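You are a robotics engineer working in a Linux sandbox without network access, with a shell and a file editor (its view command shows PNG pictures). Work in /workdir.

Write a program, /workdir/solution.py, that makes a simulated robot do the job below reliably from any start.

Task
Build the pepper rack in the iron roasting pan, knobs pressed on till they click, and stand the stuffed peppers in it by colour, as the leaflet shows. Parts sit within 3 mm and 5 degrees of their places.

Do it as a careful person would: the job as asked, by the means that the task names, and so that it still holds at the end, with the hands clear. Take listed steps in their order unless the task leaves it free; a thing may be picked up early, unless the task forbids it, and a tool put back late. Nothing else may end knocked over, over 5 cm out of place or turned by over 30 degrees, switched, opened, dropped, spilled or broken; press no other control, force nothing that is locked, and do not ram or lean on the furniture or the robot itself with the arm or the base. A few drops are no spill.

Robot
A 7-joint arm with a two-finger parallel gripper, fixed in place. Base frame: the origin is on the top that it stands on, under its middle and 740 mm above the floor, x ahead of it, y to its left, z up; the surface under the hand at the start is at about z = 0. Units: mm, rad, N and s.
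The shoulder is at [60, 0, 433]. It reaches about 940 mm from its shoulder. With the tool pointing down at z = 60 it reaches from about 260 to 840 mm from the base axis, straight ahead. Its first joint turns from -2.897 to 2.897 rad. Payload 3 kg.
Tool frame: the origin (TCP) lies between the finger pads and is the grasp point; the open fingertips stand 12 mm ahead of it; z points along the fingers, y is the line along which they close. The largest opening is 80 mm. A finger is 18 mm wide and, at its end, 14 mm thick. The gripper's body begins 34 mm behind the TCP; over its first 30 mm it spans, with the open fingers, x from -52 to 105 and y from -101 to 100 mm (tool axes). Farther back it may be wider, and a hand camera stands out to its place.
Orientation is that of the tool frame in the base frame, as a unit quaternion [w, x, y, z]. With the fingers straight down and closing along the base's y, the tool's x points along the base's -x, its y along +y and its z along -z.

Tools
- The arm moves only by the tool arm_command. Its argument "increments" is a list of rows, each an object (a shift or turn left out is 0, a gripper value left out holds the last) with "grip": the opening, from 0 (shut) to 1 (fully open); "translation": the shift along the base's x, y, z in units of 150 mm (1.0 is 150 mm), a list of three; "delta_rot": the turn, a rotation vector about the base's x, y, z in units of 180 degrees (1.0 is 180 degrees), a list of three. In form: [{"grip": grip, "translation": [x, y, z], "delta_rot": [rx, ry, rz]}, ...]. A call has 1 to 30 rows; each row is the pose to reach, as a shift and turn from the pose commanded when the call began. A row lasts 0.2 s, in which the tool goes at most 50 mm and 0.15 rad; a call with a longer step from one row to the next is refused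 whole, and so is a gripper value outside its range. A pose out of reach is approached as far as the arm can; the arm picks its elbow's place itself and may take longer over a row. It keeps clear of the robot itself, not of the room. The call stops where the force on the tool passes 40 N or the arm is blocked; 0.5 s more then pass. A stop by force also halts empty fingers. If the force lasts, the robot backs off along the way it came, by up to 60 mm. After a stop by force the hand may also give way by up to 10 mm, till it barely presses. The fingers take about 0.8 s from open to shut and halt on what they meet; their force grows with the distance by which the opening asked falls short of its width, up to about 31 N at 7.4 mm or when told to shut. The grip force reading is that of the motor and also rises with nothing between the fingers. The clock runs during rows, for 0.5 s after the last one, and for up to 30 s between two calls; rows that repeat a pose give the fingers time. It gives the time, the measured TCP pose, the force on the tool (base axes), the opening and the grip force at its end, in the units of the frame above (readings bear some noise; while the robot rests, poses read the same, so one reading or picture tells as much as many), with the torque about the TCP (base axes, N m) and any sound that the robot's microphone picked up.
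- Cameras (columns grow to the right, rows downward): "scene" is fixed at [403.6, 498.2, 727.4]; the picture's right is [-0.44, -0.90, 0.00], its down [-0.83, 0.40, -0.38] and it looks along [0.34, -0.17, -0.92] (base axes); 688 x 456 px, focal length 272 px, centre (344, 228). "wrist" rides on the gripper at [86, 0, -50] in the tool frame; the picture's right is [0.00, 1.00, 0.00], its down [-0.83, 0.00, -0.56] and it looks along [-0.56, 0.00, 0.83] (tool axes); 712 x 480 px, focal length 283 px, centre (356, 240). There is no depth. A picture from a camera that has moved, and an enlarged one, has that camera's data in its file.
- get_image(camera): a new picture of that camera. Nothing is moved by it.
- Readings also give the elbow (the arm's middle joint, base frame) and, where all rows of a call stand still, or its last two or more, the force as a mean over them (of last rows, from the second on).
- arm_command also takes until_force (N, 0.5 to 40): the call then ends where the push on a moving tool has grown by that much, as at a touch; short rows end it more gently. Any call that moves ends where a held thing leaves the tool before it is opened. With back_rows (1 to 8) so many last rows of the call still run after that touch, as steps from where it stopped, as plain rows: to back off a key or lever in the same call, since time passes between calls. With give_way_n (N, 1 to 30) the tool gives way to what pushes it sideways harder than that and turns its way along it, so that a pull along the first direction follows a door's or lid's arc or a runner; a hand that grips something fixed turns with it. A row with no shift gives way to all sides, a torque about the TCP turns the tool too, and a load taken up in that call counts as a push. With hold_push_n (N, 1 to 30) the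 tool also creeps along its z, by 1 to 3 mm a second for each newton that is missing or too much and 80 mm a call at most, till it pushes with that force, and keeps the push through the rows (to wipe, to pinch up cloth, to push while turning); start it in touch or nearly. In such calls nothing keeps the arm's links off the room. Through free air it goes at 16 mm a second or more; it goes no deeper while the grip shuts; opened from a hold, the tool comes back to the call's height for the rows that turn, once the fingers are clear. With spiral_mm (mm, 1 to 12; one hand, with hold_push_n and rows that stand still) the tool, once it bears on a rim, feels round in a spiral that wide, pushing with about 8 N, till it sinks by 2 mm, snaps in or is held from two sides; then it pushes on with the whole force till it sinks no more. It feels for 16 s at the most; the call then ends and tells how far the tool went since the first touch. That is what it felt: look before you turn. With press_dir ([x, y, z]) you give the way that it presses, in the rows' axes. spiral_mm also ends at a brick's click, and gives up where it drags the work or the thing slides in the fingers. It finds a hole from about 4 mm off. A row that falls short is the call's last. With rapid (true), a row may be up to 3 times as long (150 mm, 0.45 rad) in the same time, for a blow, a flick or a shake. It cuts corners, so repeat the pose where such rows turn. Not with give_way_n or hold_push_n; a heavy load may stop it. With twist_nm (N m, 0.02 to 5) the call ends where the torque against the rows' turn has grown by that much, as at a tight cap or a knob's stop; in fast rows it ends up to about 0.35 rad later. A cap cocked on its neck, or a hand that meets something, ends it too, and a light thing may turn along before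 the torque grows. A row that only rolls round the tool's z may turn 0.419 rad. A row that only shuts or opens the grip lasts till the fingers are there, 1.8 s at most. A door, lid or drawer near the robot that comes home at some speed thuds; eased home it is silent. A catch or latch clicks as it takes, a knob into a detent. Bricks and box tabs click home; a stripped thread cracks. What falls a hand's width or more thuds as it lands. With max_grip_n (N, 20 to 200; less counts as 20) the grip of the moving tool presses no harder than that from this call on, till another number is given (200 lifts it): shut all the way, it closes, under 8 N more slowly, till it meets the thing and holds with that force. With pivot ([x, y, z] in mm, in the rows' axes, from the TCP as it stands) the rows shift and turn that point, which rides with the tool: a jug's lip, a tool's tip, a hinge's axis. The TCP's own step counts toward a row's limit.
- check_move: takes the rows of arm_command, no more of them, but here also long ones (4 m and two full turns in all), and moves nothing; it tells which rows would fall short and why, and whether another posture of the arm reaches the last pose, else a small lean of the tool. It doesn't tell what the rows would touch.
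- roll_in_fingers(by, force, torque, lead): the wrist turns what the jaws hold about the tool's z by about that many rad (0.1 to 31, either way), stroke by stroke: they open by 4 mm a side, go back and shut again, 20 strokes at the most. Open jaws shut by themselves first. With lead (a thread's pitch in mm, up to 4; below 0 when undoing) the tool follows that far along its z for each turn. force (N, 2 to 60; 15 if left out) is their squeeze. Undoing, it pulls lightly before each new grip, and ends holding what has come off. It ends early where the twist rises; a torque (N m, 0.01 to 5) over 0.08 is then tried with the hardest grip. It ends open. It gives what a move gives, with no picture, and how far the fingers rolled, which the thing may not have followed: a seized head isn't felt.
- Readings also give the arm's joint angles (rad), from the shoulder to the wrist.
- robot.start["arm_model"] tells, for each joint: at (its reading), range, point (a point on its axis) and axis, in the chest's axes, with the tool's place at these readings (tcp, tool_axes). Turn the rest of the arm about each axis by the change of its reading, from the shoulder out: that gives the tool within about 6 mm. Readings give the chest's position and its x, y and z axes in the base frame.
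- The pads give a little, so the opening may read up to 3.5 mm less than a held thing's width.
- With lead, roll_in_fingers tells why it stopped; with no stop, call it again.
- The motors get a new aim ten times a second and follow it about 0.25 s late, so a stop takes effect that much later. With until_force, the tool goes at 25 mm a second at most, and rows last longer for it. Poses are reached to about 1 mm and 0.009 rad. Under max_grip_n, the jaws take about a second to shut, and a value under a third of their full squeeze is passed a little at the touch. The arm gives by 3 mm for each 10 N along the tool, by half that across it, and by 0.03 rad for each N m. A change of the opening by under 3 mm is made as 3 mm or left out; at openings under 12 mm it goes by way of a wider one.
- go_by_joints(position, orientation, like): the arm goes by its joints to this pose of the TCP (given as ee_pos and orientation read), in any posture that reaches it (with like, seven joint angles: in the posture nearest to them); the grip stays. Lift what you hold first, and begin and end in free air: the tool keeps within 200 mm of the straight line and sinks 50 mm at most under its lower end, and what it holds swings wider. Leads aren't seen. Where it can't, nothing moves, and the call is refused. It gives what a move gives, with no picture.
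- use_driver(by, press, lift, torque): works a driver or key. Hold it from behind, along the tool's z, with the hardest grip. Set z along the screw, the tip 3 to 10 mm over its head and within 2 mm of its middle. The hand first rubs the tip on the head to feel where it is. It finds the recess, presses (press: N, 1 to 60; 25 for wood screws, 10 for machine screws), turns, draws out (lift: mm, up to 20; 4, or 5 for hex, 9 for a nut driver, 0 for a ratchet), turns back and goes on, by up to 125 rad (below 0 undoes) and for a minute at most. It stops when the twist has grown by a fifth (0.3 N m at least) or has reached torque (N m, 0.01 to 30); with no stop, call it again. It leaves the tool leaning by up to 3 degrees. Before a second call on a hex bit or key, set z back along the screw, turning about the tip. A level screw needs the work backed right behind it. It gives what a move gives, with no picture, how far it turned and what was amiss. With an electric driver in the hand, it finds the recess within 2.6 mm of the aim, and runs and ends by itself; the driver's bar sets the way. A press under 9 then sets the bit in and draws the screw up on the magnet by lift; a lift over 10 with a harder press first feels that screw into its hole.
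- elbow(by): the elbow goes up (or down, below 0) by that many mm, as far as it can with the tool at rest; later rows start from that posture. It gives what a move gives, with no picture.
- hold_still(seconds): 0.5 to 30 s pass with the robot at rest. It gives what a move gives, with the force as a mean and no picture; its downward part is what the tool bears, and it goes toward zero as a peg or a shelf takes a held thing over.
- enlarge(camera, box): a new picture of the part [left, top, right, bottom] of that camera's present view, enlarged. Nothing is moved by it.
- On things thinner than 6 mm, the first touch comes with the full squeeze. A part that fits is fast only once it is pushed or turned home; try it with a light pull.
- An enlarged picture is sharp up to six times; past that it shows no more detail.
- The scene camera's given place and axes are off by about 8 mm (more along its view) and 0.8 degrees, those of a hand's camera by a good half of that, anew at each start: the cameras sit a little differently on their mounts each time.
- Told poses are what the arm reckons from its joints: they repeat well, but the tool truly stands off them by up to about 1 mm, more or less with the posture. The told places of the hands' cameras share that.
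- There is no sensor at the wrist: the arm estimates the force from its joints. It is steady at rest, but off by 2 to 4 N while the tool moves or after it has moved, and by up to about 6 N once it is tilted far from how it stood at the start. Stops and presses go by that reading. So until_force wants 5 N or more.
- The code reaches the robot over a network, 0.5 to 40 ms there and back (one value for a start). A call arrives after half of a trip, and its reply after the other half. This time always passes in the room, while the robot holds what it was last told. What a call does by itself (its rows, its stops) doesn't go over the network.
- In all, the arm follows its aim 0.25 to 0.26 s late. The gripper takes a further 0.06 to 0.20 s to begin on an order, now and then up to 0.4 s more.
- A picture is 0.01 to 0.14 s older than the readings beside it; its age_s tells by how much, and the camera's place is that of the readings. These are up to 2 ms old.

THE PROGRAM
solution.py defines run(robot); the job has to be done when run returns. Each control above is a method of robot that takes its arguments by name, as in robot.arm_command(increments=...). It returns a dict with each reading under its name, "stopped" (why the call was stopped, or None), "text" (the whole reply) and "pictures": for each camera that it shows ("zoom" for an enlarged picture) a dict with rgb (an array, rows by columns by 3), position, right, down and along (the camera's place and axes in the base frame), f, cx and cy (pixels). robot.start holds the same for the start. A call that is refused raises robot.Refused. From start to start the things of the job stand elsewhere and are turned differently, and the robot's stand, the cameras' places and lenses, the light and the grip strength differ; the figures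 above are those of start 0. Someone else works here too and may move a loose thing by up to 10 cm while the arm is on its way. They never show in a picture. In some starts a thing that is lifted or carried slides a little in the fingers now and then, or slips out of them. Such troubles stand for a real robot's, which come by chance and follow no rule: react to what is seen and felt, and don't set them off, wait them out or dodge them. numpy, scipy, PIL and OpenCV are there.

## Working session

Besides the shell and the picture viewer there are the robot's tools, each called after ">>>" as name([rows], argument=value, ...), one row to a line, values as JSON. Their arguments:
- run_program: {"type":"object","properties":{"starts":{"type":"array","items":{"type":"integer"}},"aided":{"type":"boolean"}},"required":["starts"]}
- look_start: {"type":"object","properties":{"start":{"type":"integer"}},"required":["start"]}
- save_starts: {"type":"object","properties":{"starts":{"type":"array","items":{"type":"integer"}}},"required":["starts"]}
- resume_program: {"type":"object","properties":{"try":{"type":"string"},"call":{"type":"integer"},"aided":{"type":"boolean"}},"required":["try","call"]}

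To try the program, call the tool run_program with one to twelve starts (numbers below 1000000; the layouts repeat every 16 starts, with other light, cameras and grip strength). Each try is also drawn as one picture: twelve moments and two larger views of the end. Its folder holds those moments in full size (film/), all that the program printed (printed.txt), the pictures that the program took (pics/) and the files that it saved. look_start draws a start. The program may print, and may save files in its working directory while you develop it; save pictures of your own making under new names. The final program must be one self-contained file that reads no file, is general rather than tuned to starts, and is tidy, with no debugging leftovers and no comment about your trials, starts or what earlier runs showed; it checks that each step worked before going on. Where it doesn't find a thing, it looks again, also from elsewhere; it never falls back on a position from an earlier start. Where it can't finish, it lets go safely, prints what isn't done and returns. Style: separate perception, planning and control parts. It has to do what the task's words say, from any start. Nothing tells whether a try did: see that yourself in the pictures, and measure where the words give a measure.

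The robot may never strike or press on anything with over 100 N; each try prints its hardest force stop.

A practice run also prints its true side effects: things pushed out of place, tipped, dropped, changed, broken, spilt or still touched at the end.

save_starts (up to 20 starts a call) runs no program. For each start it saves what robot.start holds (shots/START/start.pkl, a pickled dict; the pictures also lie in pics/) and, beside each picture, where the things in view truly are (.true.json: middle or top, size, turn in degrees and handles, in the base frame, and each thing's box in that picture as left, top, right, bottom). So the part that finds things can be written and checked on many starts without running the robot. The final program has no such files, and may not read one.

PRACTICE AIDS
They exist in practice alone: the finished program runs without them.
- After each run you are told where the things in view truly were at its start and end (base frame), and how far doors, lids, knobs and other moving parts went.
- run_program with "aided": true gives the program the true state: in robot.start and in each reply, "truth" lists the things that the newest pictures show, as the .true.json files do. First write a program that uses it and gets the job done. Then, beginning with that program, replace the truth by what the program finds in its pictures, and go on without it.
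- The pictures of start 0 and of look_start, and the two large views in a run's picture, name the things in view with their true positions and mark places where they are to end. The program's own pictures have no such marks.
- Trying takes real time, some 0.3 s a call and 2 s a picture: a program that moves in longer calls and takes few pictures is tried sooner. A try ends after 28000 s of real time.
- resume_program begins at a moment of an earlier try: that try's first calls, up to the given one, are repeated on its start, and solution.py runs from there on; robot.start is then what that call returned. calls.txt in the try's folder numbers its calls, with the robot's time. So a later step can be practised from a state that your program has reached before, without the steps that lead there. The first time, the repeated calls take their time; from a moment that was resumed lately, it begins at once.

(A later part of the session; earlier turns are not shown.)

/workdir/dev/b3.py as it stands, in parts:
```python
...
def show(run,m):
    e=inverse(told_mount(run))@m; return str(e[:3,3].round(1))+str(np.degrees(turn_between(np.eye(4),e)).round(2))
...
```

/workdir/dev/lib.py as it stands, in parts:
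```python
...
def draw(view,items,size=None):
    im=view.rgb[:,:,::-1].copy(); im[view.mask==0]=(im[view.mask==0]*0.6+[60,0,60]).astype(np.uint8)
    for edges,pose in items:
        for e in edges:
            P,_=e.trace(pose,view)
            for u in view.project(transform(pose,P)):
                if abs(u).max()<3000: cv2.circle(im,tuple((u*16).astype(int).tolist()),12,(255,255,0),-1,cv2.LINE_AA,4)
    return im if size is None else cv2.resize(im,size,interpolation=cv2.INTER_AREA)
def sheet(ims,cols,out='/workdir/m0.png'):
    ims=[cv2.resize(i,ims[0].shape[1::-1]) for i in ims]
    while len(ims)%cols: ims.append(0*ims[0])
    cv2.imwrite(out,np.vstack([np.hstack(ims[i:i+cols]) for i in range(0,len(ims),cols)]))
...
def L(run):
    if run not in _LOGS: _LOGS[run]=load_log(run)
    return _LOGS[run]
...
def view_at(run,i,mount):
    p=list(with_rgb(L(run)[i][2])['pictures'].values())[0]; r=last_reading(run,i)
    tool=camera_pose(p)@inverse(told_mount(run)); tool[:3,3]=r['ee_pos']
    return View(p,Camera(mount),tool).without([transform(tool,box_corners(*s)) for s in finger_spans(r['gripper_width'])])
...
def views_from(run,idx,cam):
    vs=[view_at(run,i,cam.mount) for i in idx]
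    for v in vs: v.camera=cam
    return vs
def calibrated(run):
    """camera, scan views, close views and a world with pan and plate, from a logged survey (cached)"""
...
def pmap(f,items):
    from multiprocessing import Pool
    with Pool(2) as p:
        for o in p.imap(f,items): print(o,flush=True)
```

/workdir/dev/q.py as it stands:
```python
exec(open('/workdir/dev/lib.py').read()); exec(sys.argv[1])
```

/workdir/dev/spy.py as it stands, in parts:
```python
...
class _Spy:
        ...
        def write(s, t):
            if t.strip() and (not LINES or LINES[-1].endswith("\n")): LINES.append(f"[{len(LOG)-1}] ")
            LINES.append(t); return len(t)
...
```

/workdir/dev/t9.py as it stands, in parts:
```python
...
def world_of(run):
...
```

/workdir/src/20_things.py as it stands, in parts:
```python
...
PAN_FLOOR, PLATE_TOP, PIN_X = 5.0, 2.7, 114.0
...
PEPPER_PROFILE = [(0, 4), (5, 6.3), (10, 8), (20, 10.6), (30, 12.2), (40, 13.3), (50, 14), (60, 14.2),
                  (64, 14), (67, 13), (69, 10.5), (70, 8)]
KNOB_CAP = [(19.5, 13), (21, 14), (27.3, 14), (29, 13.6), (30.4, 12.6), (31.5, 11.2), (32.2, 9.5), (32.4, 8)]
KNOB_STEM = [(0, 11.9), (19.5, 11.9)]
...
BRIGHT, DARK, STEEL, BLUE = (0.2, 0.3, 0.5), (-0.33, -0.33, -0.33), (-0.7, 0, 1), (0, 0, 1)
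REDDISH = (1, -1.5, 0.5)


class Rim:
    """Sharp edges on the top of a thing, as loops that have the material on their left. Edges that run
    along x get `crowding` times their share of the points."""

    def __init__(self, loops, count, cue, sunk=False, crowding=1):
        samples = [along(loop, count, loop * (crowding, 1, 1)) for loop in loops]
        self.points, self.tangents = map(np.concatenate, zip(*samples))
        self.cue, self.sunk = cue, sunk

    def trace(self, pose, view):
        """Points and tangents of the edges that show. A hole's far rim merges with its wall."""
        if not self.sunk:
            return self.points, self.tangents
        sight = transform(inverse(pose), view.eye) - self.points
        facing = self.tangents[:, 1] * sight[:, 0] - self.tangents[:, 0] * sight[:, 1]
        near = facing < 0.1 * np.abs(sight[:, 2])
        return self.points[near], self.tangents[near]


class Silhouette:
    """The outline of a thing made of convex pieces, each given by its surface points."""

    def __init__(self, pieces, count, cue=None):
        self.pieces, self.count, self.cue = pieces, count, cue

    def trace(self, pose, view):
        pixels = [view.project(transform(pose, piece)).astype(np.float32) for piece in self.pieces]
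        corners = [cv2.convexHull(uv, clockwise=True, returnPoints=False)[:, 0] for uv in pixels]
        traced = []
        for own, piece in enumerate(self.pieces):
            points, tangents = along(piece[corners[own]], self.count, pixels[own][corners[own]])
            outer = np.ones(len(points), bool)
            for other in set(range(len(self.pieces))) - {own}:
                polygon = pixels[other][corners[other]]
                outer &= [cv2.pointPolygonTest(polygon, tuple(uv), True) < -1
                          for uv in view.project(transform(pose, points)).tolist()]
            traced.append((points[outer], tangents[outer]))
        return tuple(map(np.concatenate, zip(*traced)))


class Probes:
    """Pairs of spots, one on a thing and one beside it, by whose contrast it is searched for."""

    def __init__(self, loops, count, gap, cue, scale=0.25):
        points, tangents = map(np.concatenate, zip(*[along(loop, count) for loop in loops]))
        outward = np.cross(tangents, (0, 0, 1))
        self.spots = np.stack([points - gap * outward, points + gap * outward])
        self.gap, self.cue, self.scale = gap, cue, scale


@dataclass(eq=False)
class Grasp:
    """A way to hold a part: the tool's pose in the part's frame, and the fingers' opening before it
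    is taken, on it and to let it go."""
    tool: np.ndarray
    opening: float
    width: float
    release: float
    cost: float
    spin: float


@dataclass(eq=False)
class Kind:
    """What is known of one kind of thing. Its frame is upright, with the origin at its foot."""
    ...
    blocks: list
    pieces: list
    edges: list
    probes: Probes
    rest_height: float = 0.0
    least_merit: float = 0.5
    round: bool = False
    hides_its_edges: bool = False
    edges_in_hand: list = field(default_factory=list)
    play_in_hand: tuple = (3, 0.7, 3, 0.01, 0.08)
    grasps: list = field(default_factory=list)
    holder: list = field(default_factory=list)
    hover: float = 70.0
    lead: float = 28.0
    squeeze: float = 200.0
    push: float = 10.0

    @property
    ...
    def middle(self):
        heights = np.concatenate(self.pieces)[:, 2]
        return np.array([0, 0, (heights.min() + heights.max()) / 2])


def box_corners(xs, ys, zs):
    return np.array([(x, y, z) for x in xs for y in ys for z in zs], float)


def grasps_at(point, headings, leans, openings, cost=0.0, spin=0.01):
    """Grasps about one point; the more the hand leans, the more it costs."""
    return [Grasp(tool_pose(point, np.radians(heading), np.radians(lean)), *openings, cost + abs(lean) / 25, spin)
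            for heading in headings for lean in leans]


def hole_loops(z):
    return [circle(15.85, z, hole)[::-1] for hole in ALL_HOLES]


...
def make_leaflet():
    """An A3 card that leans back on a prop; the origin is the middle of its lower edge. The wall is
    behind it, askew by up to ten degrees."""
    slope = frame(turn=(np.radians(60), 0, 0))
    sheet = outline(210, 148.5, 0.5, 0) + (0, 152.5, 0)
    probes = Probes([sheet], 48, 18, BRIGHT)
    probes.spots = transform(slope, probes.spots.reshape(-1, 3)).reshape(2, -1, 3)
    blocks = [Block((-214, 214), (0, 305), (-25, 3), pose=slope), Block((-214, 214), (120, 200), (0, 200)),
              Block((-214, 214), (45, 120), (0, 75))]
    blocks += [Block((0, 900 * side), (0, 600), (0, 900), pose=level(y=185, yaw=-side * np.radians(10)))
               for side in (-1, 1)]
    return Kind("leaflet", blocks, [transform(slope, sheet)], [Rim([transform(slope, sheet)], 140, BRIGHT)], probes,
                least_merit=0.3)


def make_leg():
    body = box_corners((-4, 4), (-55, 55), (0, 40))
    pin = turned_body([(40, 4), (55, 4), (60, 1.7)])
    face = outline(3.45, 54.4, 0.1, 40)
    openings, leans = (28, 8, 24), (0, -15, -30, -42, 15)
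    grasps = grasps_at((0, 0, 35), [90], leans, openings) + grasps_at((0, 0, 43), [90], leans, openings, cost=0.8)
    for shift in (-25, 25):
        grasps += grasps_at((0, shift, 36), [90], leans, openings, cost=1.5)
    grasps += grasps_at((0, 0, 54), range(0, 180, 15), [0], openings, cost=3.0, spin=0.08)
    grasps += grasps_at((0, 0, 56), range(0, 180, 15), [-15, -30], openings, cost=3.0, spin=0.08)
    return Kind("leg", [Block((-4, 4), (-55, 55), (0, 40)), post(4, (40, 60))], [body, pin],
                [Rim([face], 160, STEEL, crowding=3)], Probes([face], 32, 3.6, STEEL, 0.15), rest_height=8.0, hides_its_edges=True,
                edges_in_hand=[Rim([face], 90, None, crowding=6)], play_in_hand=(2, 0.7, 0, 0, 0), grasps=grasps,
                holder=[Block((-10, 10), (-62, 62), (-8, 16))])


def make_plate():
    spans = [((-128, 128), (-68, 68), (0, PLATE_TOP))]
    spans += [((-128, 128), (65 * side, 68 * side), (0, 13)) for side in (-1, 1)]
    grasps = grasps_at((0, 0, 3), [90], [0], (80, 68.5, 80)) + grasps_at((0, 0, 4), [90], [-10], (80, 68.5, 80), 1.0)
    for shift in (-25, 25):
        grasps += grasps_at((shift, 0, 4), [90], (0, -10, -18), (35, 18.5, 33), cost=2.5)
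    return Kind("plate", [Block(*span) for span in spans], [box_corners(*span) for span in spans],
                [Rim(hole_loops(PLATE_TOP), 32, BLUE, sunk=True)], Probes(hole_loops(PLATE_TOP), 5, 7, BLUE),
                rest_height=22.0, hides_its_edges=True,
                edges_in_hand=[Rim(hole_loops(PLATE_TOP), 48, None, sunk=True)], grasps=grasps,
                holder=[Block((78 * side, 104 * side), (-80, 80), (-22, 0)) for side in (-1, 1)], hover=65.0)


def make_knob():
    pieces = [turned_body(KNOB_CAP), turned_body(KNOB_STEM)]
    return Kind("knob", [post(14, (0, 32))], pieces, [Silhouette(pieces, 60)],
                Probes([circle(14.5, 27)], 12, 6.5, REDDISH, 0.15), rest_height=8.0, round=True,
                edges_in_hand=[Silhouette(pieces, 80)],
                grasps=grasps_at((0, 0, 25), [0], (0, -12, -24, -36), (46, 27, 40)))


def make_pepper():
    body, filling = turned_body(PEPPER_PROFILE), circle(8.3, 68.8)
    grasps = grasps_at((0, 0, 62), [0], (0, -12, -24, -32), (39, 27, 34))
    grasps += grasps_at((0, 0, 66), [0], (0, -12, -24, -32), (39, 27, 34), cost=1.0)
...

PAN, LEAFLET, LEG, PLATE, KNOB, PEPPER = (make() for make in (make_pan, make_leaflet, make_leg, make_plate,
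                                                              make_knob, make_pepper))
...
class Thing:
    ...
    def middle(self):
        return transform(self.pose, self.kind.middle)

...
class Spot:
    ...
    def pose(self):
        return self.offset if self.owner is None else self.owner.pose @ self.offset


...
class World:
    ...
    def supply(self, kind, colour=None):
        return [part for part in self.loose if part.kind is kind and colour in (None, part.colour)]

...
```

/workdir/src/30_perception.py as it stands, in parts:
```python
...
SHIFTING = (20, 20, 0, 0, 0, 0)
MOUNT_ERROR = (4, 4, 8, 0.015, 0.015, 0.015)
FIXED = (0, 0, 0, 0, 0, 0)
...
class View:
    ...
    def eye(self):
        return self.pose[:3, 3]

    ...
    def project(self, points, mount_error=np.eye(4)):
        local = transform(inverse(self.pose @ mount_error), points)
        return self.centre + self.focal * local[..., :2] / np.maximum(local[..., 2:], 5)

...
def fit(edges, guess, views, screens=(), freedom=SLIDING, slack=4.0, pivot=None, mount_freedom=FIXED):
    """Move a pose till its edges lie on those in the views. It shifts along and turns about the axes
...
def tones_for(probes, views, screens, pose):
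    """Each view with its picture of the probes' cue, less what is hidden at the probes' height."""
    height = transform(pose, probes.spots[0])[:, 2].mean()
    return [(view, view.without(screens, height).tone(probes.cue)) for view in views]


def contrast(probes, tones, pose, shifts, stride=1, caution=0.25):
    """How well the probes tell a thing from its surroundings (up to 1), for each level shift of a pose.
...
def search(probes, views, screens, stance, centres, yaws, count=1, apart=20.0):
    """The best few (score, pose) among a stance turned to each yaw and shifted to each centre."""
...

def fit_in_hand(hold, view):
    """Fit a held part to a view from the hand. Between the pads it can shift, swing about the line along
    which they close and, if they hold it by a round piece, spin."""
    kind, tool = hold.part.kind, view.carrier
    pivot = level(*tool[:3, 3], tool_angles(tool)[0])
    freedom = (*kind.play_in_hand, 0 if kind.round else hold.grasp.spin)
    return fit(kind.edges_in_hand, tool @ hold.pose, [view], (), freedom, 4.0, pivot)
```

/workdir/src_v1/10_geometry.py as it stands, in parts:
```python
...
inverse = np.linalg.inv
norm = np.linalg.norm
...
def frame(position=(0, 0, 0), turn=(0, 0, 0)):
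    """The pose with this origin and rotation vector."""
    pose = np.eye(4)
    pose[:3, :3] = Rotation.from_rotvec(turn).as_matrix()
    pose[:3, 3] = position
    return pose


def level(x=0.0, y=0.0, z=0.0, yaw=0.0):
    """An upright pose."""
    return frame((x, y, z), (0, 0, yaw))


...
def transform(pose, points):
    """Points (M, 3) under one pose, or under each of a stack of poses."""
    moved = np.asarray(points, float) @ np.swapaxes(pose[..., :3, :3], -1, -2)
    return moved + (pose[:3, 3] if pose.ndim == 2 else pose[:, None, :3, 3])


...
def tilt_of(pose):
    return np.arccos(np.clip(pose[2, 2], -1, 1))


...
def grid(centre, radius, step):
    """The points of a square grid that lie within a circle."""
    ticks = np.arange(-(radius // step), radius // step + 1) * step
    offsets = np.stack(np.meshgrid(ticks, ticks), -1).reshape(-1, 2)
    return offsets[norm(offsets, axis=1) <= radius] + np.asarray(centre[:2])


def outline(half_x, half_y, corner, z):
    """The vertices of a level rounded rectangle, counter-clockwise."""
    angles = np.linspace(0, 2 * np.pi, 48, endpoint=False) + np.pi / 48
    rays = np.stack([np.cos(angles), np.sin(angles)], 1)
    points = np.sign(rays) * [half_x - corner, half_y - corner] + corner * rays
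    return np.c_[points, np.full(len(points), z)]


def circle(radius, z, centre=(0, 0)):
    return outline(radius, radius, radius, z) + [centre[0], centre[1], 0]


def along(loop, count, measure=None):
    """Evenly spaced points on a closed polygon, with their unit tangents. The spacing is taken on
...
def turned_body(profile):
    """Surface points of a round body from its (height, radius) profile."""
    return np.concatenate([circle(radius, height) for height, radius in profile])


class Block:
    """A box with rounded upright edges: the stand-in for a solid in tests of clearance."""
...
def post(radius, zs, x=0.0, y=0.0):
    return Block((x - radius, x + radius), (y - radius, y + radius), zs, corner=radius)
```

```bash
cd /workdir && python dev/q.py "
for s in (1,8,11,12,4,6,9,13):
    run=f'017_start{s}'; slides(run)
    for i,(n,k,r) in enumerate(L(run)):
        if 'left the tool' in str(r.get('stopped')): print(run,i,r['ee_pos'],r['gripper_width'],r['stopped'][:80],r.get('heard'))
" | cut -c1-220
```

```text
017_start1 64 [64.5, -268.0, 134.0] 0.0 stopped in row 2: the held thing left the tool; the commanded pose is now the me None
017_start8 165 [368.5, -121.2, 118.3] 0.0 stopped in row 5: the held thing left the tool; the commanded pose is now the me None
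017_start11 58 [291.7, -69.4, 119.9] 0.0 stopped in row 3: the held thing left the tool; the commanded pose is now the me None
  017_start12 rack leg calls 61 63 65 362 first [ 0.1 -0.4 -6.7  2.5  1.   0. ] last [-0.  -0.4 -8.7  1.   0.  -0.4]
017_start12 364 [381.1, -144.2, 190.4] 0.0 stopped in row 5: the held thing left the tool; the commanded pose is now the me None
  017_start4 stuffed pepper calls 185 194 195 195 first [ 0.2 -0.1 11.8  0.   0.   0. ] last [ 0.2 -0.1 11.8  0.   0.   0. ]
  017_start4 stuffed pepper calls 237 241 245 252 first [-11.3   0.    2.3   0.   26.    0. ] last [ 0.1 -1.2 -0.3  0.   1.   0. ]
  017_start4 stuffed pepper calls 339 343 347 354 first [-11.1   0.6   2.4   0.   25.    0. ] last [-0.7  0.5 -0.3  0.   0.   0. ]
  017_start6 wooden knob calls 121 125 126 137 first [-0.1 -0.2 -0.   0.   5.   0. ] last [ 0.4 -0.4 -0.4  0.   2.   0. ]
  017_start6 stuffed pepper calls 209 219 220 220 first [ 0.7 -1.7 11.4  0.  -1.  -0.7] last [ 0.7 -1.7 11.4  0.  -1.  -0.7]
  017_start6 stuffed pepper calls 259 263 267 274 first [-11.2  -0.4   2.4   0.   25.    0. ] last [ 0.2  0.2 -0.3  0.   0.   0. ]
  017_start9 stuffed pepper calls 202 211 212 212 first [-0.4  1.8 12.3  0.   0.   0. ] last [-0.4  1.8 12.3  0.   0.   0. ]
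  017_start9 stuffed pepper calls 226 235 236 238 first [-0.5 -2.5  0.1  0.   0.   0. ] last [-0.3 -1.9  0.2  0.   1.   0. ]
  017_start9 stuffed pepper calls 399 403 404 410 first [ 1.2 -2.5 -0.   0.   0.   0. ] last [ 1.3 -2.8 -0.1  0.   1.   0. ]
  017_start13 rack leg calls 53 55 57 73 first [-0.1 -0.3 -3.4  2.2  0.  -0.2] last [-0.5 -0.7 -3.7  1.2  2.  -0.2]
  017_start13 stuffed pepper calls 213 223 224 224 first [-1.1 -0.3 12.   0.   0.  -0.2] last [-1.1 -0.3 12.   0.   0.  -0.2]
  017_start13 stuffed pepper calls 261 265 269 276 first [-11.3   0.5   2.6   0.   24.    0. ] last [ 0.8  0.4  0.3  0.  -1.   0. ]
```

```bash
cd /workdir && python dev/q.py "
def wr(run,a,b): return [i for i,(n,k,r) in enumerate(L(run)) if a<=i<=b and 'wrist' in (r.get('pictures') or {}) or a<=i<=b and 'zoom' in (r.get('pictures') or {})]
ims=[]
for run,a,b in (('017_start1',71,84),('017_start11',65,80),('017_start8',172,195)):
    idx=wr(run,a,b)[:3]; print(idx, [x for x in truth_at(run,idx[-1]) if 'leg' in x[0] or 'knob' in x[0]])
    ims+=[label(cv2.resize(cv2.imread(list(L(run)[i][2]['pictures'].values())[0]['file']),(620,418)),i) for i in idx]
sheet(ims,3)
calls('017_start4',237,246)
for run,a,b in (('017_start1',59,66),('017_start12',59,67)): calls(run,a,b)
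" | cut -c1-250
```

```text
[74, 77, 80] [('rack leg', [114.0, -220.0, 38.0, -135.0, 0.0]), ('rack leg', [84.0, -251.0, 19.0, 45.0, 106.0]), ('wooden knob', [28.0, -337.0, 24.0, 25.0, 0.0])]
[68, 73, 76] [('rack leg', [236.0, -25.0, 38.0, -90.0, 0.0]), ('rack leg', [254.0, -123.0, 19.0, 90.0, 106.0]), ('wooden knob', [236.0, -165.0, 24.0, 90.0, 0.0])]
[174, 177, 182] [('rack leg', [637.0, 227.0, 35.0, -136.0, 0.0]), ('rack leg', [473.0, 69.0, 35.0, -136.0, 0.0]), ('wooden knob', [473.0, 69.0, 64.0, 73.0, 0.0])]
237 arm_comm 1 {'max_grip_n': 20.0} 275.7 [643.2, 317.9, 66.4] [0.2, -0.7, -0.3] 26.2    
238 arm_comm 4  277.1 [642.9, 317.9, 90.7] [0.2, 0.7, -1.5] 26.2    
239 arm_comm 3  278.2 [642.7, 317.7, 151.2] [1.6, 0.7, -2.3] 26.2    
240 check_mo 8  None None None None    every row is in reach
241 arm_comm 8  280.4 [520.2, 182.6, 151.1] [2.2, 0.0, -1.8] 26.2    
242 enlarge
243 enlarge
244 check_mo 11  None None None None    every row is in reach
245 arm_comm 11  283.4 [573.4, 145.6, 203.1] [0.0, 2.1, 1.5] 26.2    
59 arm_comm 2  82.0 [63.8, -268.6, 92.3] [0.1, -0.5, -0.6] 28.1    
60 arm_comm 2  82.9 [64.9, -268.8, 92.3] [0.4, -0.5, 0.4] 28.1    
61 arm_comm 7 {'until_force': 8.0} 84.8 [65.1, -268.9, 64.6] [-0.3, -0.5, 1.0] 28.1    
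62 arm_comm 1 {'max_grip_n': 200.0} 85.9 [64.9, -268.8, 63.6] [-0.6, -0.3, 2.1] 7.3    
63 arm_comm 4  87.2 [64.5, -268.8, 88.0] [1.0, 0.0, -1.2] 7.3    
64 arm_comm 2  88.2 [64.5, -268.0, 134.0] [0.1, 0.1, 0.4] 0.0  stopped in row 2: the held thing left the tool; the commanded pose is now the measured one  
65 arm_comm 1 {'max_grip_n': 200.0} 88.9 [64.5, -268.2, 133.8] [0.0, 0.1, 0.4] 0.0    
59 arm_comm 2  81.7 [113.8, -219.9, 92.4] [0.0, 0.0, -0.3] 28.4    
60 arm_comm 7 {'until_force': 8.0} 83.6 [113.6, -219.8, 64.5] [0.3, -0.1, -0.2] 28.4    
61 arm_comm 1 {'max_grip_n': 200.0} 84.7 [113.5, -219.5, 64.2] [-0.1, 0.2, -0.2] 7.3    
62 arm_comm 4  86.1 [113.4, -219.3, 88.4] [0.2, 0.3, -3.0] 7.3    
63 arm_comm 2  87.0 [113.7, -219.9, 134.7] [0.2, -0.4, -2.7] 7.3    
64 check_mo 10  None None None None    every row is in reach
65 arm_comm 10  89.6 [411.8, -50.3, 130.9] [0.4, 0.1, -1.6] 7.3    
66 go_by_jo 0  91.3 [412.1, -50.2, 131.3] [0.5, 1.0, -2.0] 7.3    
```

View /workdir/m0.png

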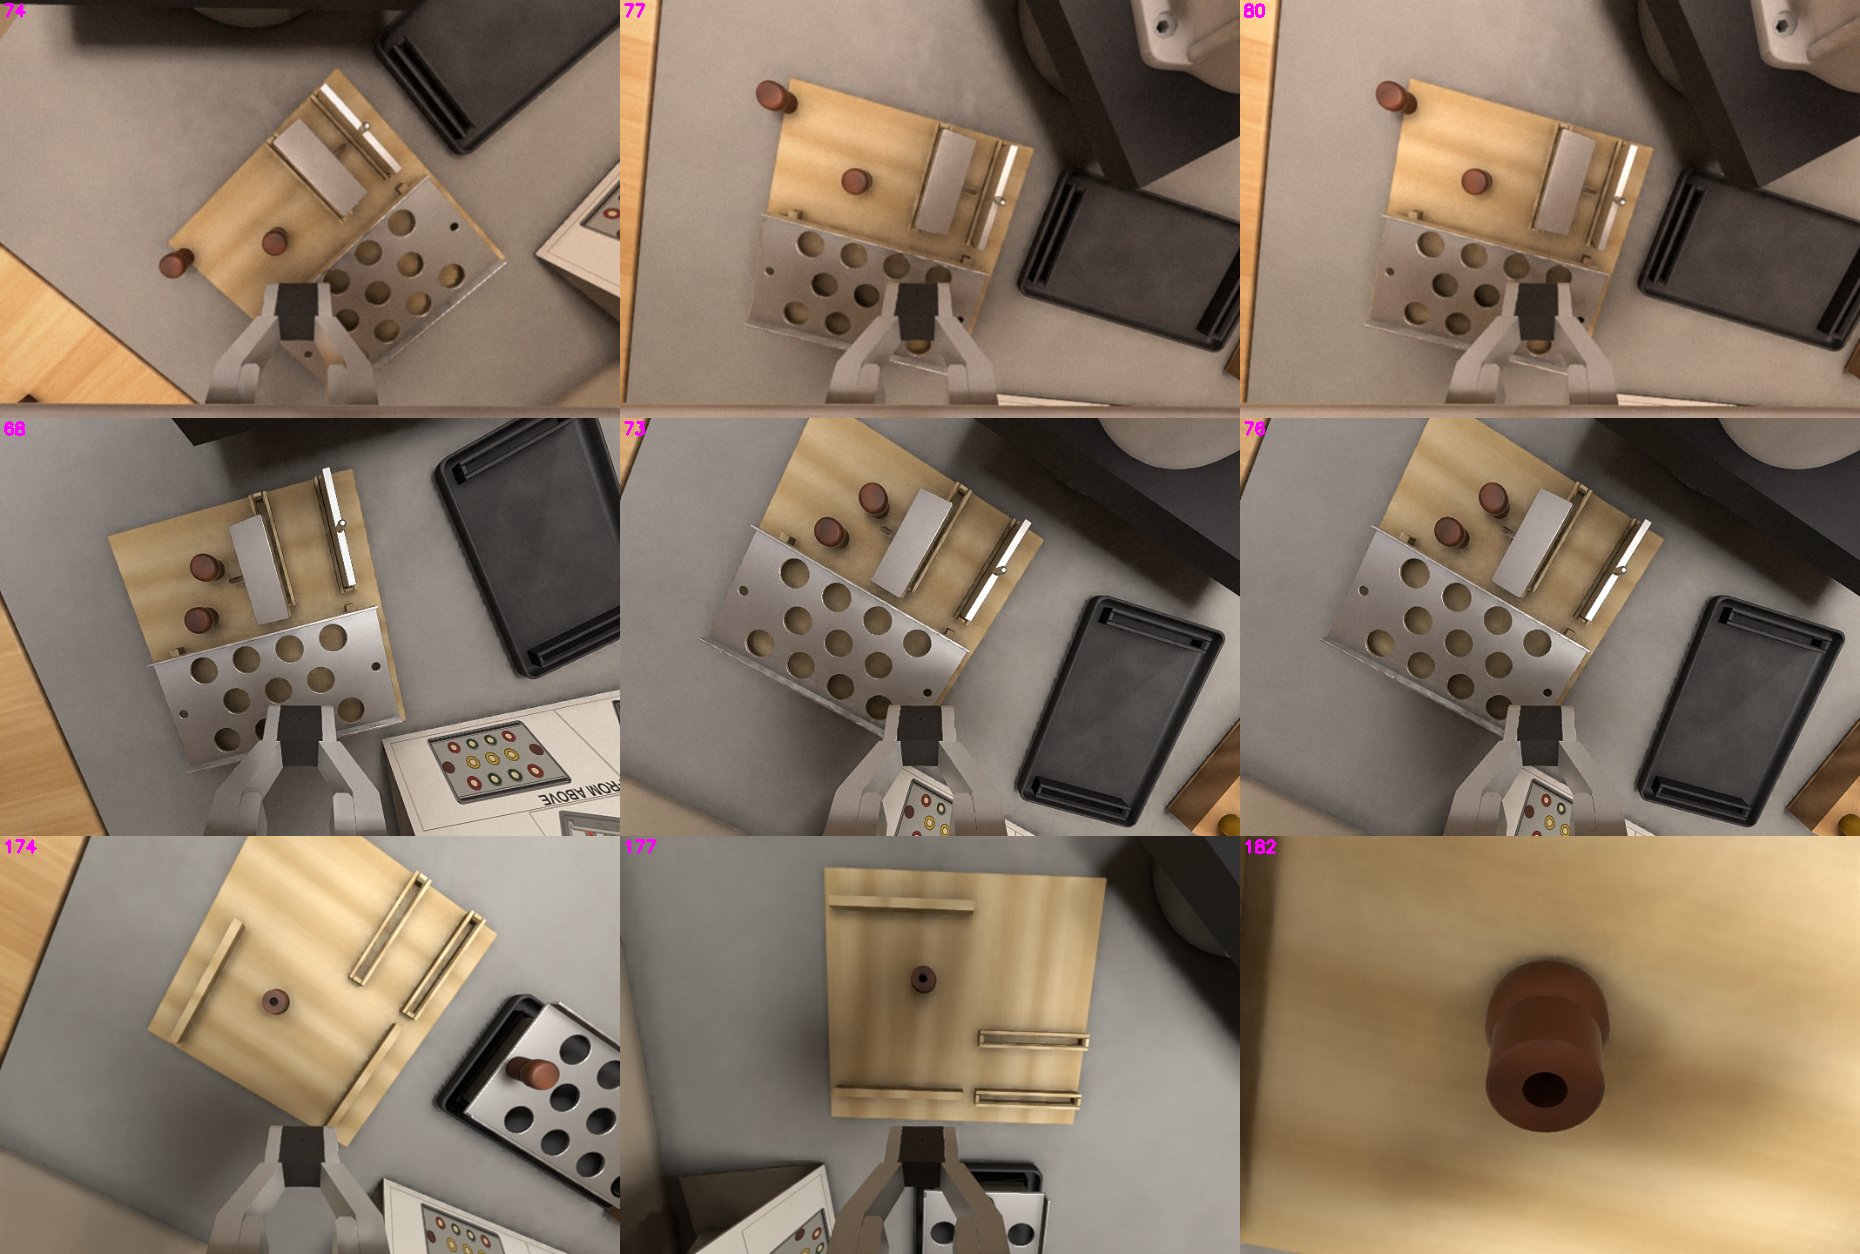

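```bash
cd /workdir && python dev/q.py "
seen=set()
for run in ('017_start1','017_start9'):
  for n,k,r in L(run):
    for t in r.get('truth') or []:
        if t['name'] not in seen: seen.add(t['name']); print({k:v for k,v in t.items() if k!='box'})
run='017_start8'
from collections import defaultdict
d=defaultdict(list)
for run in ('017_start4','017_start9'):
  for n,k,r in L(run):
    if 'wrist_force' in r and r['finger_force']>8 and r['ee_pos'][2]>100: d[round(r['gripper_width']/3)].append(r['wrist_force'][2])
print({k*3:np.round(np.median(v),1) for k,v in d.items()})
" | cut -c1-300
cat > dev/w2.py <<'EOF'
exec(open('/workdir/dev/lib.py').read())
run='017_start8'; cam,vs,cs,w=calibrated(run); P=w.loose[0].pose.copy(); P[2,3]=0
ims=[]
for i,z in ((177,8),(177,21)):
    v=view_at(run,i,cam.mount); g=np.stack(np.meshgrid(np.arange(-220,220,.5),np.arange(220,-220,-.5)),-1)
    uv=v.project(transform(P,np.c_[g.reshape(-1,2),np.full(g.size//2,z)])).reshape(g.shape).astype(np.float32)
    im=cv2.remap(v.rgb[:,:,::-1].copy(),uv,None,cv2.INTER_CUBIC)
    for k in range(-200,201,20):
        c=(k+220)*2; cv2.line(im,(c,0),(c,14),(255,0,255)); cv2.line(im,(0,c),(14,c),(255,0,255))
        if k%40==0: cv2.putText(im,str(k),(c-12,28),0,.4,(255,0,255)); cv2.putText(im,str(-k),(16,c+4),0,.4,(255,0,255))
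    ims.append(im)
sheet(ims,2)
EOF
python dev/w2.py
```

```text
{'name': 'iron roasting pan', 'centre': [278.0, -95.0, 10.0], 'size': [270.0, 160.0, 20.0], 'yaw': -137.0, 'tilt': 0, 'foot_top_z': [0.0, 20.0]}
{'name': 'rack leg', 'centre': [114.0, -220.0, 38.0], 'size': [8.0, 110.0, 60.0], 'yaw': -135.0, 'tilt': 0, 'foot_top_z': [8.0, 68.0]}
{'name': 'holed plate', 'centre': [146.0, -400.0, 29.0], 'size': [256.0, 136.0, 13.0], 'yaw': -135.0, 'tilt': 0, 'foot_top_z': [22.0, 35.0]}
{'name': 'stuffed pepper', 'centre': [516.0, 190.0, 40.0], 'size': [29.0, 27.0, 70.0], 'yaw': -135.0, 'tilt': 0, 'foot_top_z': [5.0, 75.0]}
{'name': 'wooden knob', 'centre': [28.0, -337.0, 24.0], 'size': [28.0, 28.0, 32.0], 'yaw': 25.0, 'tilt': 0, 'foot_top_z': [8.0, 40.0]}
{'name': 'ribbed parts board', 'centre': [100.0, -354.0, 11.0], 'size': [280.0, 300.0, 22.0], 'yaw': -135.0, 'tilt': 0, 'foot_top_z': [0.0, 22.0]}
{'name': 'pepper filling block', 'centre': [743.0, 339.0, 18.0], 'size': [232.0, 176.0, 35.0], 'yaw': -135.0, 'tilt': 0, 'foot_top_z': [0.0, 35.0]}
{6: np.float64(-0.3), 9: np.float64(-0.1), 69: np.float64(-1.8), 27: np.float64(0.2), 24: np.float64(1.0)}
```

View /workdir/m0.png

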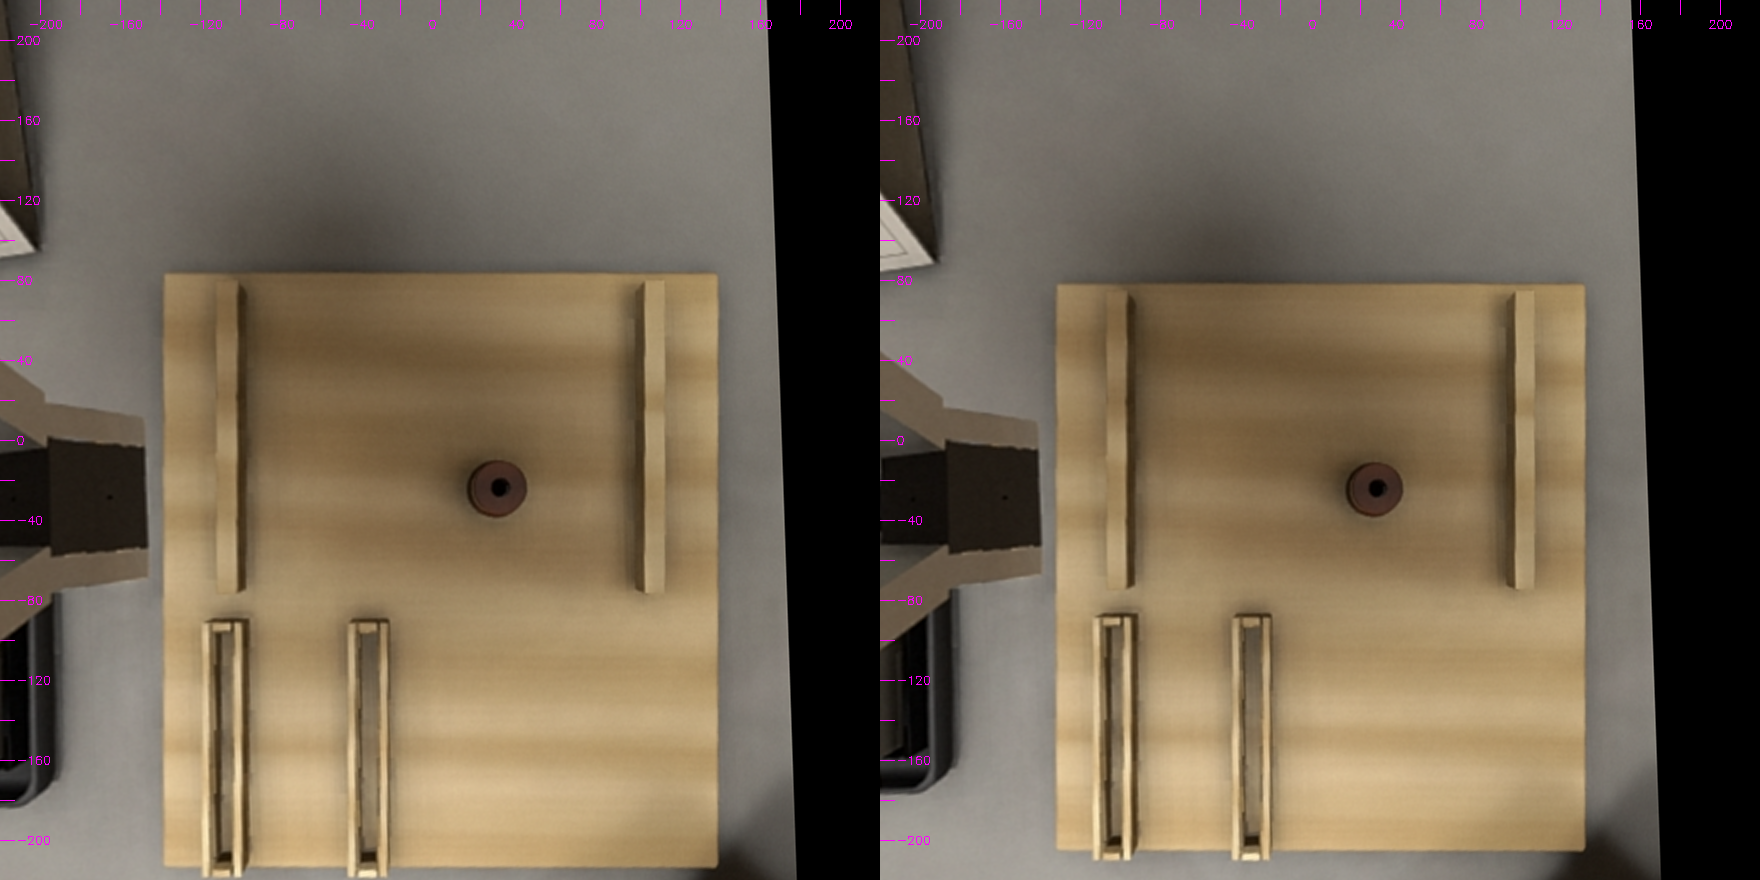

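```bash
cd /workdir && python - <<'EOF'
def sub(p,a,b):
    s=open(p).read(); assert a in s,(p,a[:60]); open(p,'w').write(s.replace(a,b))
def between(p,a,b,new):
    s=open(p).read(); i=s.index(a); j=s.index(b,i); open(p,'w').write(s[:i]+new+s[j:])
T='src/20_things.py'
between(T,'class Rim:','class Silhouette:','''class Rim:
    """Sharp edges of a flat face, as level loops in the frame `face` that have the material on their left.
    Edges that run along x get `crowding` times their share of the points."""

    def __init__(self, loops, count, cue, face=np.eye(4), sunk=False, crowding=1):
        samples = [along(loop, count, loop * (crowding, 1, 1)) for loop in loops]
        points, tangents = map(np.concatenate, zip(*samples))
        self.points, self.tangents, self.normal = transform(face, points), tangents @ face[:3, :3].T, face[:3, 2]
        self.cue, self.sunk = cue, sunk

    def trace(self, pose, view):
        """Points and tangents of the edges that show. A hole's far rim merges with its wall."""
        sight = transform(inverse(pose), view.eye) - self.points
        shown = sight @ self.normal > 0.25 * norm(sight, axis=1)
        if self.sunk:
            shown &= (sight * np.cross(self.tangents, self.normal)).sum(1) < 0.1 * sight @ self.normal
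        return self.points[shown], self.tangents[shown]


''')
between(T,'class Probes:','@dataclass(eq=False)\nclass Grasp','''class Probes:
    """Pairs of spots, one on a thing and one beside it, by whose contrast it is searched for."""

    def __init__(self, loops, count, gap, cue, scale=0.25, face=np.eye(4)):
        points, tangents = map(np.concatenate, zip(*[along(loop, count) for loop in loops]))
        outward = np.cross(tangents, (0, 0, 1))
        self.spots = np.stack([transform(face, points + side * gap * outward) for side in (-1, 1)])
        self.gap, self.cue, self.scale = gap, cue, scale


@dataclass(eq=False)
class Fallen:
    """How a part that has fallen is searched for and taken: its probes, the turns (degrees, about x and y)
    and heights of its middle that are tried, the moves that leave it looking much the same, and grasps."""
    probes: Probes
    tips: list
    heights: range
    lookalikes: list
    grasps: list


''')
sub(T,'''    probes = Probes([sheet], 48, 18, BRIGHT)
    probes.spots = transform(slope, probes.spots.reshape(-1, 3)).reshape(2, -1, 3)
''','')
sub(T,'''[Rim([transform(slope, sheet)], 140, BRIGHT)], probes,
                least_merit=0.3)''','''[Rim([sheet], 140, BRIGHT, slope)],
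                Probes([sheet], 48, 18, BRIGHT, face=slope), least_merit=0.3)''')
sub(T,'''    edges_in_hand: list = field(default_factory=list)
''','''    all_edges: list = field(default_factory=list)
    fallen: Fallen = None
''')
between(T,'def make_leg():','PAN, LEAFLET, LEG','''def make_leg():
    body = box_corners((-4, 4), (-55, 55), (0, 40))
    pin = turned_body([(40, 4), (55, 4), (60, 1.7)])
    top, side = outline(3.45, 54.4, 0.1, 40), outline(19.4, 54.4, 0.1, 4)
    sides = [frame((0, 0, 20), (0, turn, 0)) for turn in (np.pi / 2, -np.pi / 2)]
    openings, leans = (28, 8, 24), (0, -15, -30, -42, 15)
    grasps = grasps_at((0, 0, 35), [90], leans, openings) + grasps_at((0, 0, 43), [90], leans, openings, cost=0.8)
    for shift in (-25, 25):
        grasps += grasps_at((0, shift, 36), [90], leans, openings, cost=1.5)
    grasps += grasps_at((0, 0, 54), range(0, 180, 15), [0], openings, cost=3.0, spin=0.08)
    grasps += grasps_at((0, 0, 56), range(0, 180, 15), [-15, -30], openings, cost=3.0, spin=0.08)
    fallen = Fallen(Probes([side], 32, 6, STEEL, 0.15, sides[0]), [(0, 65), (0, 90), (0, 115)], range(4, 50, 10),
                    [half_turn(20)], [])
    return Kind("leg", [Block((-4, 4), (-55, 55), (0, 40)), post(4, (40, 60))], [body, pin],
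                [Rim([top], 160, STEEL, crowding=3)], Probes([top], 32, 3.6, STEEL, 0.15), rest_height=8.0,
                hides_its_edges=True, fallen=fallen,
                all_edges=[Rim([top], 70, None, crowding=5), Silhouette([pin], 30)] + [Rim([side], 90, None, face) for face in sides],
                play_in_hand=(2, 0.7, 0, 0, 0), grasps=grasps, holder=[Block((-10, 10), (-62, 62), (-8, 14))])


def make_plate():
    spans = [((-128, 128), (-68, 68), (0, PLATE_TOP))]
    spans += [((-128, 128), (65 * side, 68 * side), (0, 13)) for side in (-1, 1)]
    grasps = grasps_at((0, 0, 3), [90], [0], (80, 68.5, 80)) + grasps_at((0, 0, 4), [90], [-10], (80, 68.5, 80), 1.0)
    for shift in (-25, 25):
        grasps += grasps_at((shift, 0, 4), [90], (0, -10, -18), (35, 18.5, 33), cost=2.5)
    probes = Probes(hole_loops(PLATE_TOP), 5, 7, BLUE)
    fallen = Fallen(probes, [(0, 0), (14, 0), (-14, 0), (0, 10), (0, -10)], range(7, 75, 11), [], [])
    return Kind("plate", [Block(*span) for span in spans], [box_corners(*span) for span in spans],
                [Rim(hole_loops(PLATE_TOP), 32, BLUE, sunk=True)], probes, rest_height=22.0, hides_its_edges=True,
                all_edges=[Rim(hole_loops(PLATE_TOP), 48, None, sunk=True)], fallen=fallen, grasps=grasps,
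                holder=[Block((95 * side, 108 * side), (-76, 76), (-22, 0)) for side in (-1, 1)], hover=65.0)


def make_knob():
    pieces = [turned_body(KNOB_CAP), turned_body(KNOB_STEM)]
    bore = Rim([circle(4.2, 0)[::-1]], 24, BRIGHT, half_turn(0))
    turns = [(turn, 0, 0) for turn in np.arange(1, 8) * np.pi / 4] + [(0, np.pi / 2, 0), (0, -np.pi / 2, 0)]
    fallen = Fallen(Probes([circle(15, 0)], 12, 7, REDDISH, 0.15, frame((0, 0, 16), (0, np.pi / 2, 0))), [(0, 90)],
                    range(14, 90, 10), [level(z=16) @ frame(turn=turn) @ level(z=-16) for turn in turns], [])
    return Kind("knob", [post(14, (19, 32)), post(12, (0, 19))], pieces, [Silhouette(pieces, 60)],
                Probes([circle(14.5, 27)], 12, 6.5, REDDISH, 0.15), rest_height=8.0, round=True,
                all_edges=[Silhouette(pieces, 70), bore], fallen=fallen,
                grasps=grasps_at((0, 0, 25), [0], (0, -12, -24, -36), (46, 27, 40)))


def make_pepper():
    body, filling = turned_body(PEPPER_PROFILE), circle(8.3, 68.8)
    section = [(height, side * radius, 0) for side in (-1, 1) for height, radius in PEPPER_PROFILE[::-side]]
    grasps = grasps_at((0, 0, 62), [0], (0, -12, -24, -32), (39, 27, 34))
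    grasps += grasps_at((0, 0, 66), [0], (0, -12, -24, -32), (39, 27, 34), cost=1.0)
    grasps += grasps_at((0, 0, 70), [0], (-36, -41), (39, 27, 34), cost=2.5)
    fallen = Fallen(Probes([np.array(section, float)], 20, 6, None, 0.25, frame(turn=(0, -np.pi / 2, 0))),
                    [(0, 20), (0, 55), (0, 85)], range(12, 95, 10), [half_turn(38)], [])
    return Kind("pepper", [post(14.3, (40, 66)), post(12, (66, 70)), post(13, (20, 40)), post(10, (0, 20))], [body],
                [Rim([filling], 40, BLUE)], Probes([filling], 12, 3.2, BLUE, 0.5), rest_height=5.0, least_merit=0.3,
                round=True, all_edges=[Silhouette([body], 140), Rim([filling], 60, BLUE)], fallen=fallen, grasps=grasps,
                holder=[post(42, (-5, 30))], hover=85.0, lead=52.0, squeeze=20.0, push=6.0)


''')
sub(T,'def hole_loops(z):','''def half_turn(height):
    """Turns a part end for end about a point of its axis."""
    return frame((0, 0, 2 * height), (np.pi, 0, 0))


def hole_loops(z):''')
sub(T,"REDDISH = (1, -1.5, 0.5)\n",'REDDISH = (1, -1.5, 0.5)\nSKIN_CUES = {"yellow": (0, 1, -1), "red": (1, -1, 0), "green": (-0.75, 1, -0.25)}\n')
P='src/30_perception.py'
sub(P,'kind.edges_in_hand','kind.all_edges')
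sub(P,'MOUNT_ERROR = (','TUMBLING = (20, 20, 20, 0.4, 0.4, 0.4)\nMOUNT_ERROR = (')
sub(P,'def fit_in_hand(','''def refit(part, views, world, slack):
    """Fit a part that may lie in any way, from its believed pose and from those that look like it."""
    kind, screens = part.kind, world.screens(part)
    fits = []
    for pose in [part.pose] + [part.pose @ move for move in kind.fallen.lookalikes]:
        pivot = pose @ frame(kind.middle)
        fits.append(fit(kind.all_edges, pose, views, screens, np.multiply(TUMBLING, (1, 1, 1, 1, 1, not kind.round)),
                        slack, pivot))
    return max(fits, key=lambda result: result.support)


def find_fallen(part, views, world, centre, radius):
    """The likeliest poses, in order, of a part that may lie in any way within a circle."""
    kind, screens = part.kind, world.screens(part)
    probes = copy.copy(kind.fallen.probes)
    probes.cue = probes.cue or SKIN_CUES[part.colour]
    size = norm(probes.spots[0] - kind.middle, axis=1).max()
    yaws = [0.0] if kind is KNOB else np.arange(0, 2 * np.pi if kind is PEPPER else np.pi, 1.4 * probes.gap / size)
    centres = grid(centre, radius, 0.9 * probes.gap)
    candidates = []
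    for tip in kind.fallen.tips:
        for height in kind.fallen.heights:
            stance = frame((0, 0, height), np.radians([*tip, 0])) @ frame(-kind.middle)
            candidates += search(probes, views, screens, stance, centres, yaws, 2)
    rated, tried = [], []
    for score, pose in sorted(candidates, key=lambda candidate: -candidate[0]):
        guess = Thing(kind, pose, part.colour)
        if score > 0.3 and len(tried) < 4 and all(norm(guess.middle - other) > 15 for other in tried):
            tried.append(guess.middle)
            result = refit(guess, views, world, 1.3 * probes.gap)
            clearness = contrast(probes, tones_for(probes, views, screens, result.pose), result.pose, np.zeros((1, 2)))[0]
            rated.append((clearness * result.support, result.pose))
    return sorted(rated, key=lambda entry: -entry[0])


def fit_in_hand(''')
EOF
cat > dev/b9.py <<'EOF'
exec(open('/workdir/dev/t9.py').read().split('def one')[0])
def wr(run,a,b): return [i for i,(n,k,r) in enumerate(L(run)) if a<=i<=b and set(r.get('pictures') or {})&{'wrist','zoom'}]
def desc(kind,T): return f'{transform(T,kind.middle).round(1)} ax{T[:3,2].round(2)} tilt {np.degrees(tilt_of(T)):.0f}'
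CASES=[('017_start1',LEG,(74,77,84),(64,-268)),('017_start11',LEG,(68,73,80),(290,-69)),('017_start8',KNOB,(174,177,195),(368,-121)),('016_start2',KNOB,None,(40,-300))]
def one(c):
    run,kind,idx,centre=c; w=world_of(run); cam,vs,cs,_=calibrated(run); views=views_from(run,idx,cam) if idx else cs[1:4]
    if kind is LEG: w.loose.remove(min(w.supply(LEG),key=lambda p:norm(p.middle[:2]-{'017_start1':(64,-269),'017_start11':(236,-95)}[run])))
    if run=='017_start8': w.loose=w.supply(PEPPER)
    t0=time.time(); f=find_fallen(Thing(kind,np.eye(4)),views,w,centre,130); out=f'{run} {time.time()-t0:.0f}s '+' | '.join(f'{m:.2f} '+desc(kind,T) for m,T in f[:3])
    T=f[0][1]; p=Thing(kind,T); out+='\n   alts '+str([round(float(fit(kind.all_edges,T@m,views,w.screens(),TUMBLING,5,T@m@frame(kind.middle)).support),2) for m in [np.eye(4)]+kind.fallen.lookalikes])
    ims=[]
    for v in views:
        u=v.project(p.middle).astype(int); R=90 if kind is LEG else 36
        z=copy.copy(v); k=300/(2*R); z.rgb=cv2.warpAffine(v.rgb,np.array([[k,0,150-k*u[0]],[0,k,150-k*u[1]]]),(300,300),flags=cv2.INTER_CUBIC); z.mask=np.ones((300,300),np.uint8); z.focal=v.focal*k; z.centre=(v.centre-u)*k+150
        ims.append(draw(z,[(kind.all_edges,T)]))
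    cv2.imwrite(f'/tmp/{run}.png',np.hstack(ims)); return out
if __name__=='__main__':
    pmap(one,CASES); sheet([cv2.imread(f'/tmp/{c[0]}.png') for c in CASES],2)
EOF
OMP_NUM_THREADS=1 python dev/b9.py 2>&1 | cut -c1-260 | tail -20
```

```text
017_start1 3s 0.75 [  70.9 -263.3   24.4] ax[-0.66 -0.66  0.36] tilt 69 | 0.74 [  70.8 -263.4   24. ] ax[-0.66 -0.67  0.34] tilt 70 | 0.36 [ 135.3 -193.2   36.8] ax[-0.73 -0.68  0.02] tilt 89
   alts [0.91, 0.83]
017_start11 3s 0.72 [ 253.1 -103.9   23.5] ax[-0.02  0.95  0.31] tilt 72 | 0.62 [ 252.7 -120.8   26.8] ax[ 0.01 -0.94 -0.35] tilt 111 | 0.53 [ 243.4 -126.6    1.9] ax[ 0.08 -0.99 -0.06] tilt 94
   alts [0.86, 0.85]
017_start8 5s 0.41 [ 346.6 -152.6   24.6] ax[-0. -0. -1.] tilt 180 | 0.39 [ 346.6 -152.6   24.6] ax[-0. -0. -1.] tilt 180 | 0.39 [ 346.6 -152.6   24.6] ax[-0. -0. -1.] tilt 180
   alts [1.0, 0.57, 0.51, 0.61, 0.99, 0.82, 0.63, 0.63, 0.54, 0.49]
016_start2 4s 0.59 [  39.8 -306.5   15.6] ax[-0.74 -0.67  0.04] tilt 88 | 0.23 [  77.4 -286.1   65.8] ax[ 0.71 -0.27  0.65] tilt 50 | 0.08 [  72.9 -293.1   59.1] ax[0.73 0.36 0.59] tilt 54
   alts [0.82, 0.47, 0.43, 0.61, 0.62, 0.51, 0.41, 0.51, 0.46, 0.65]
```

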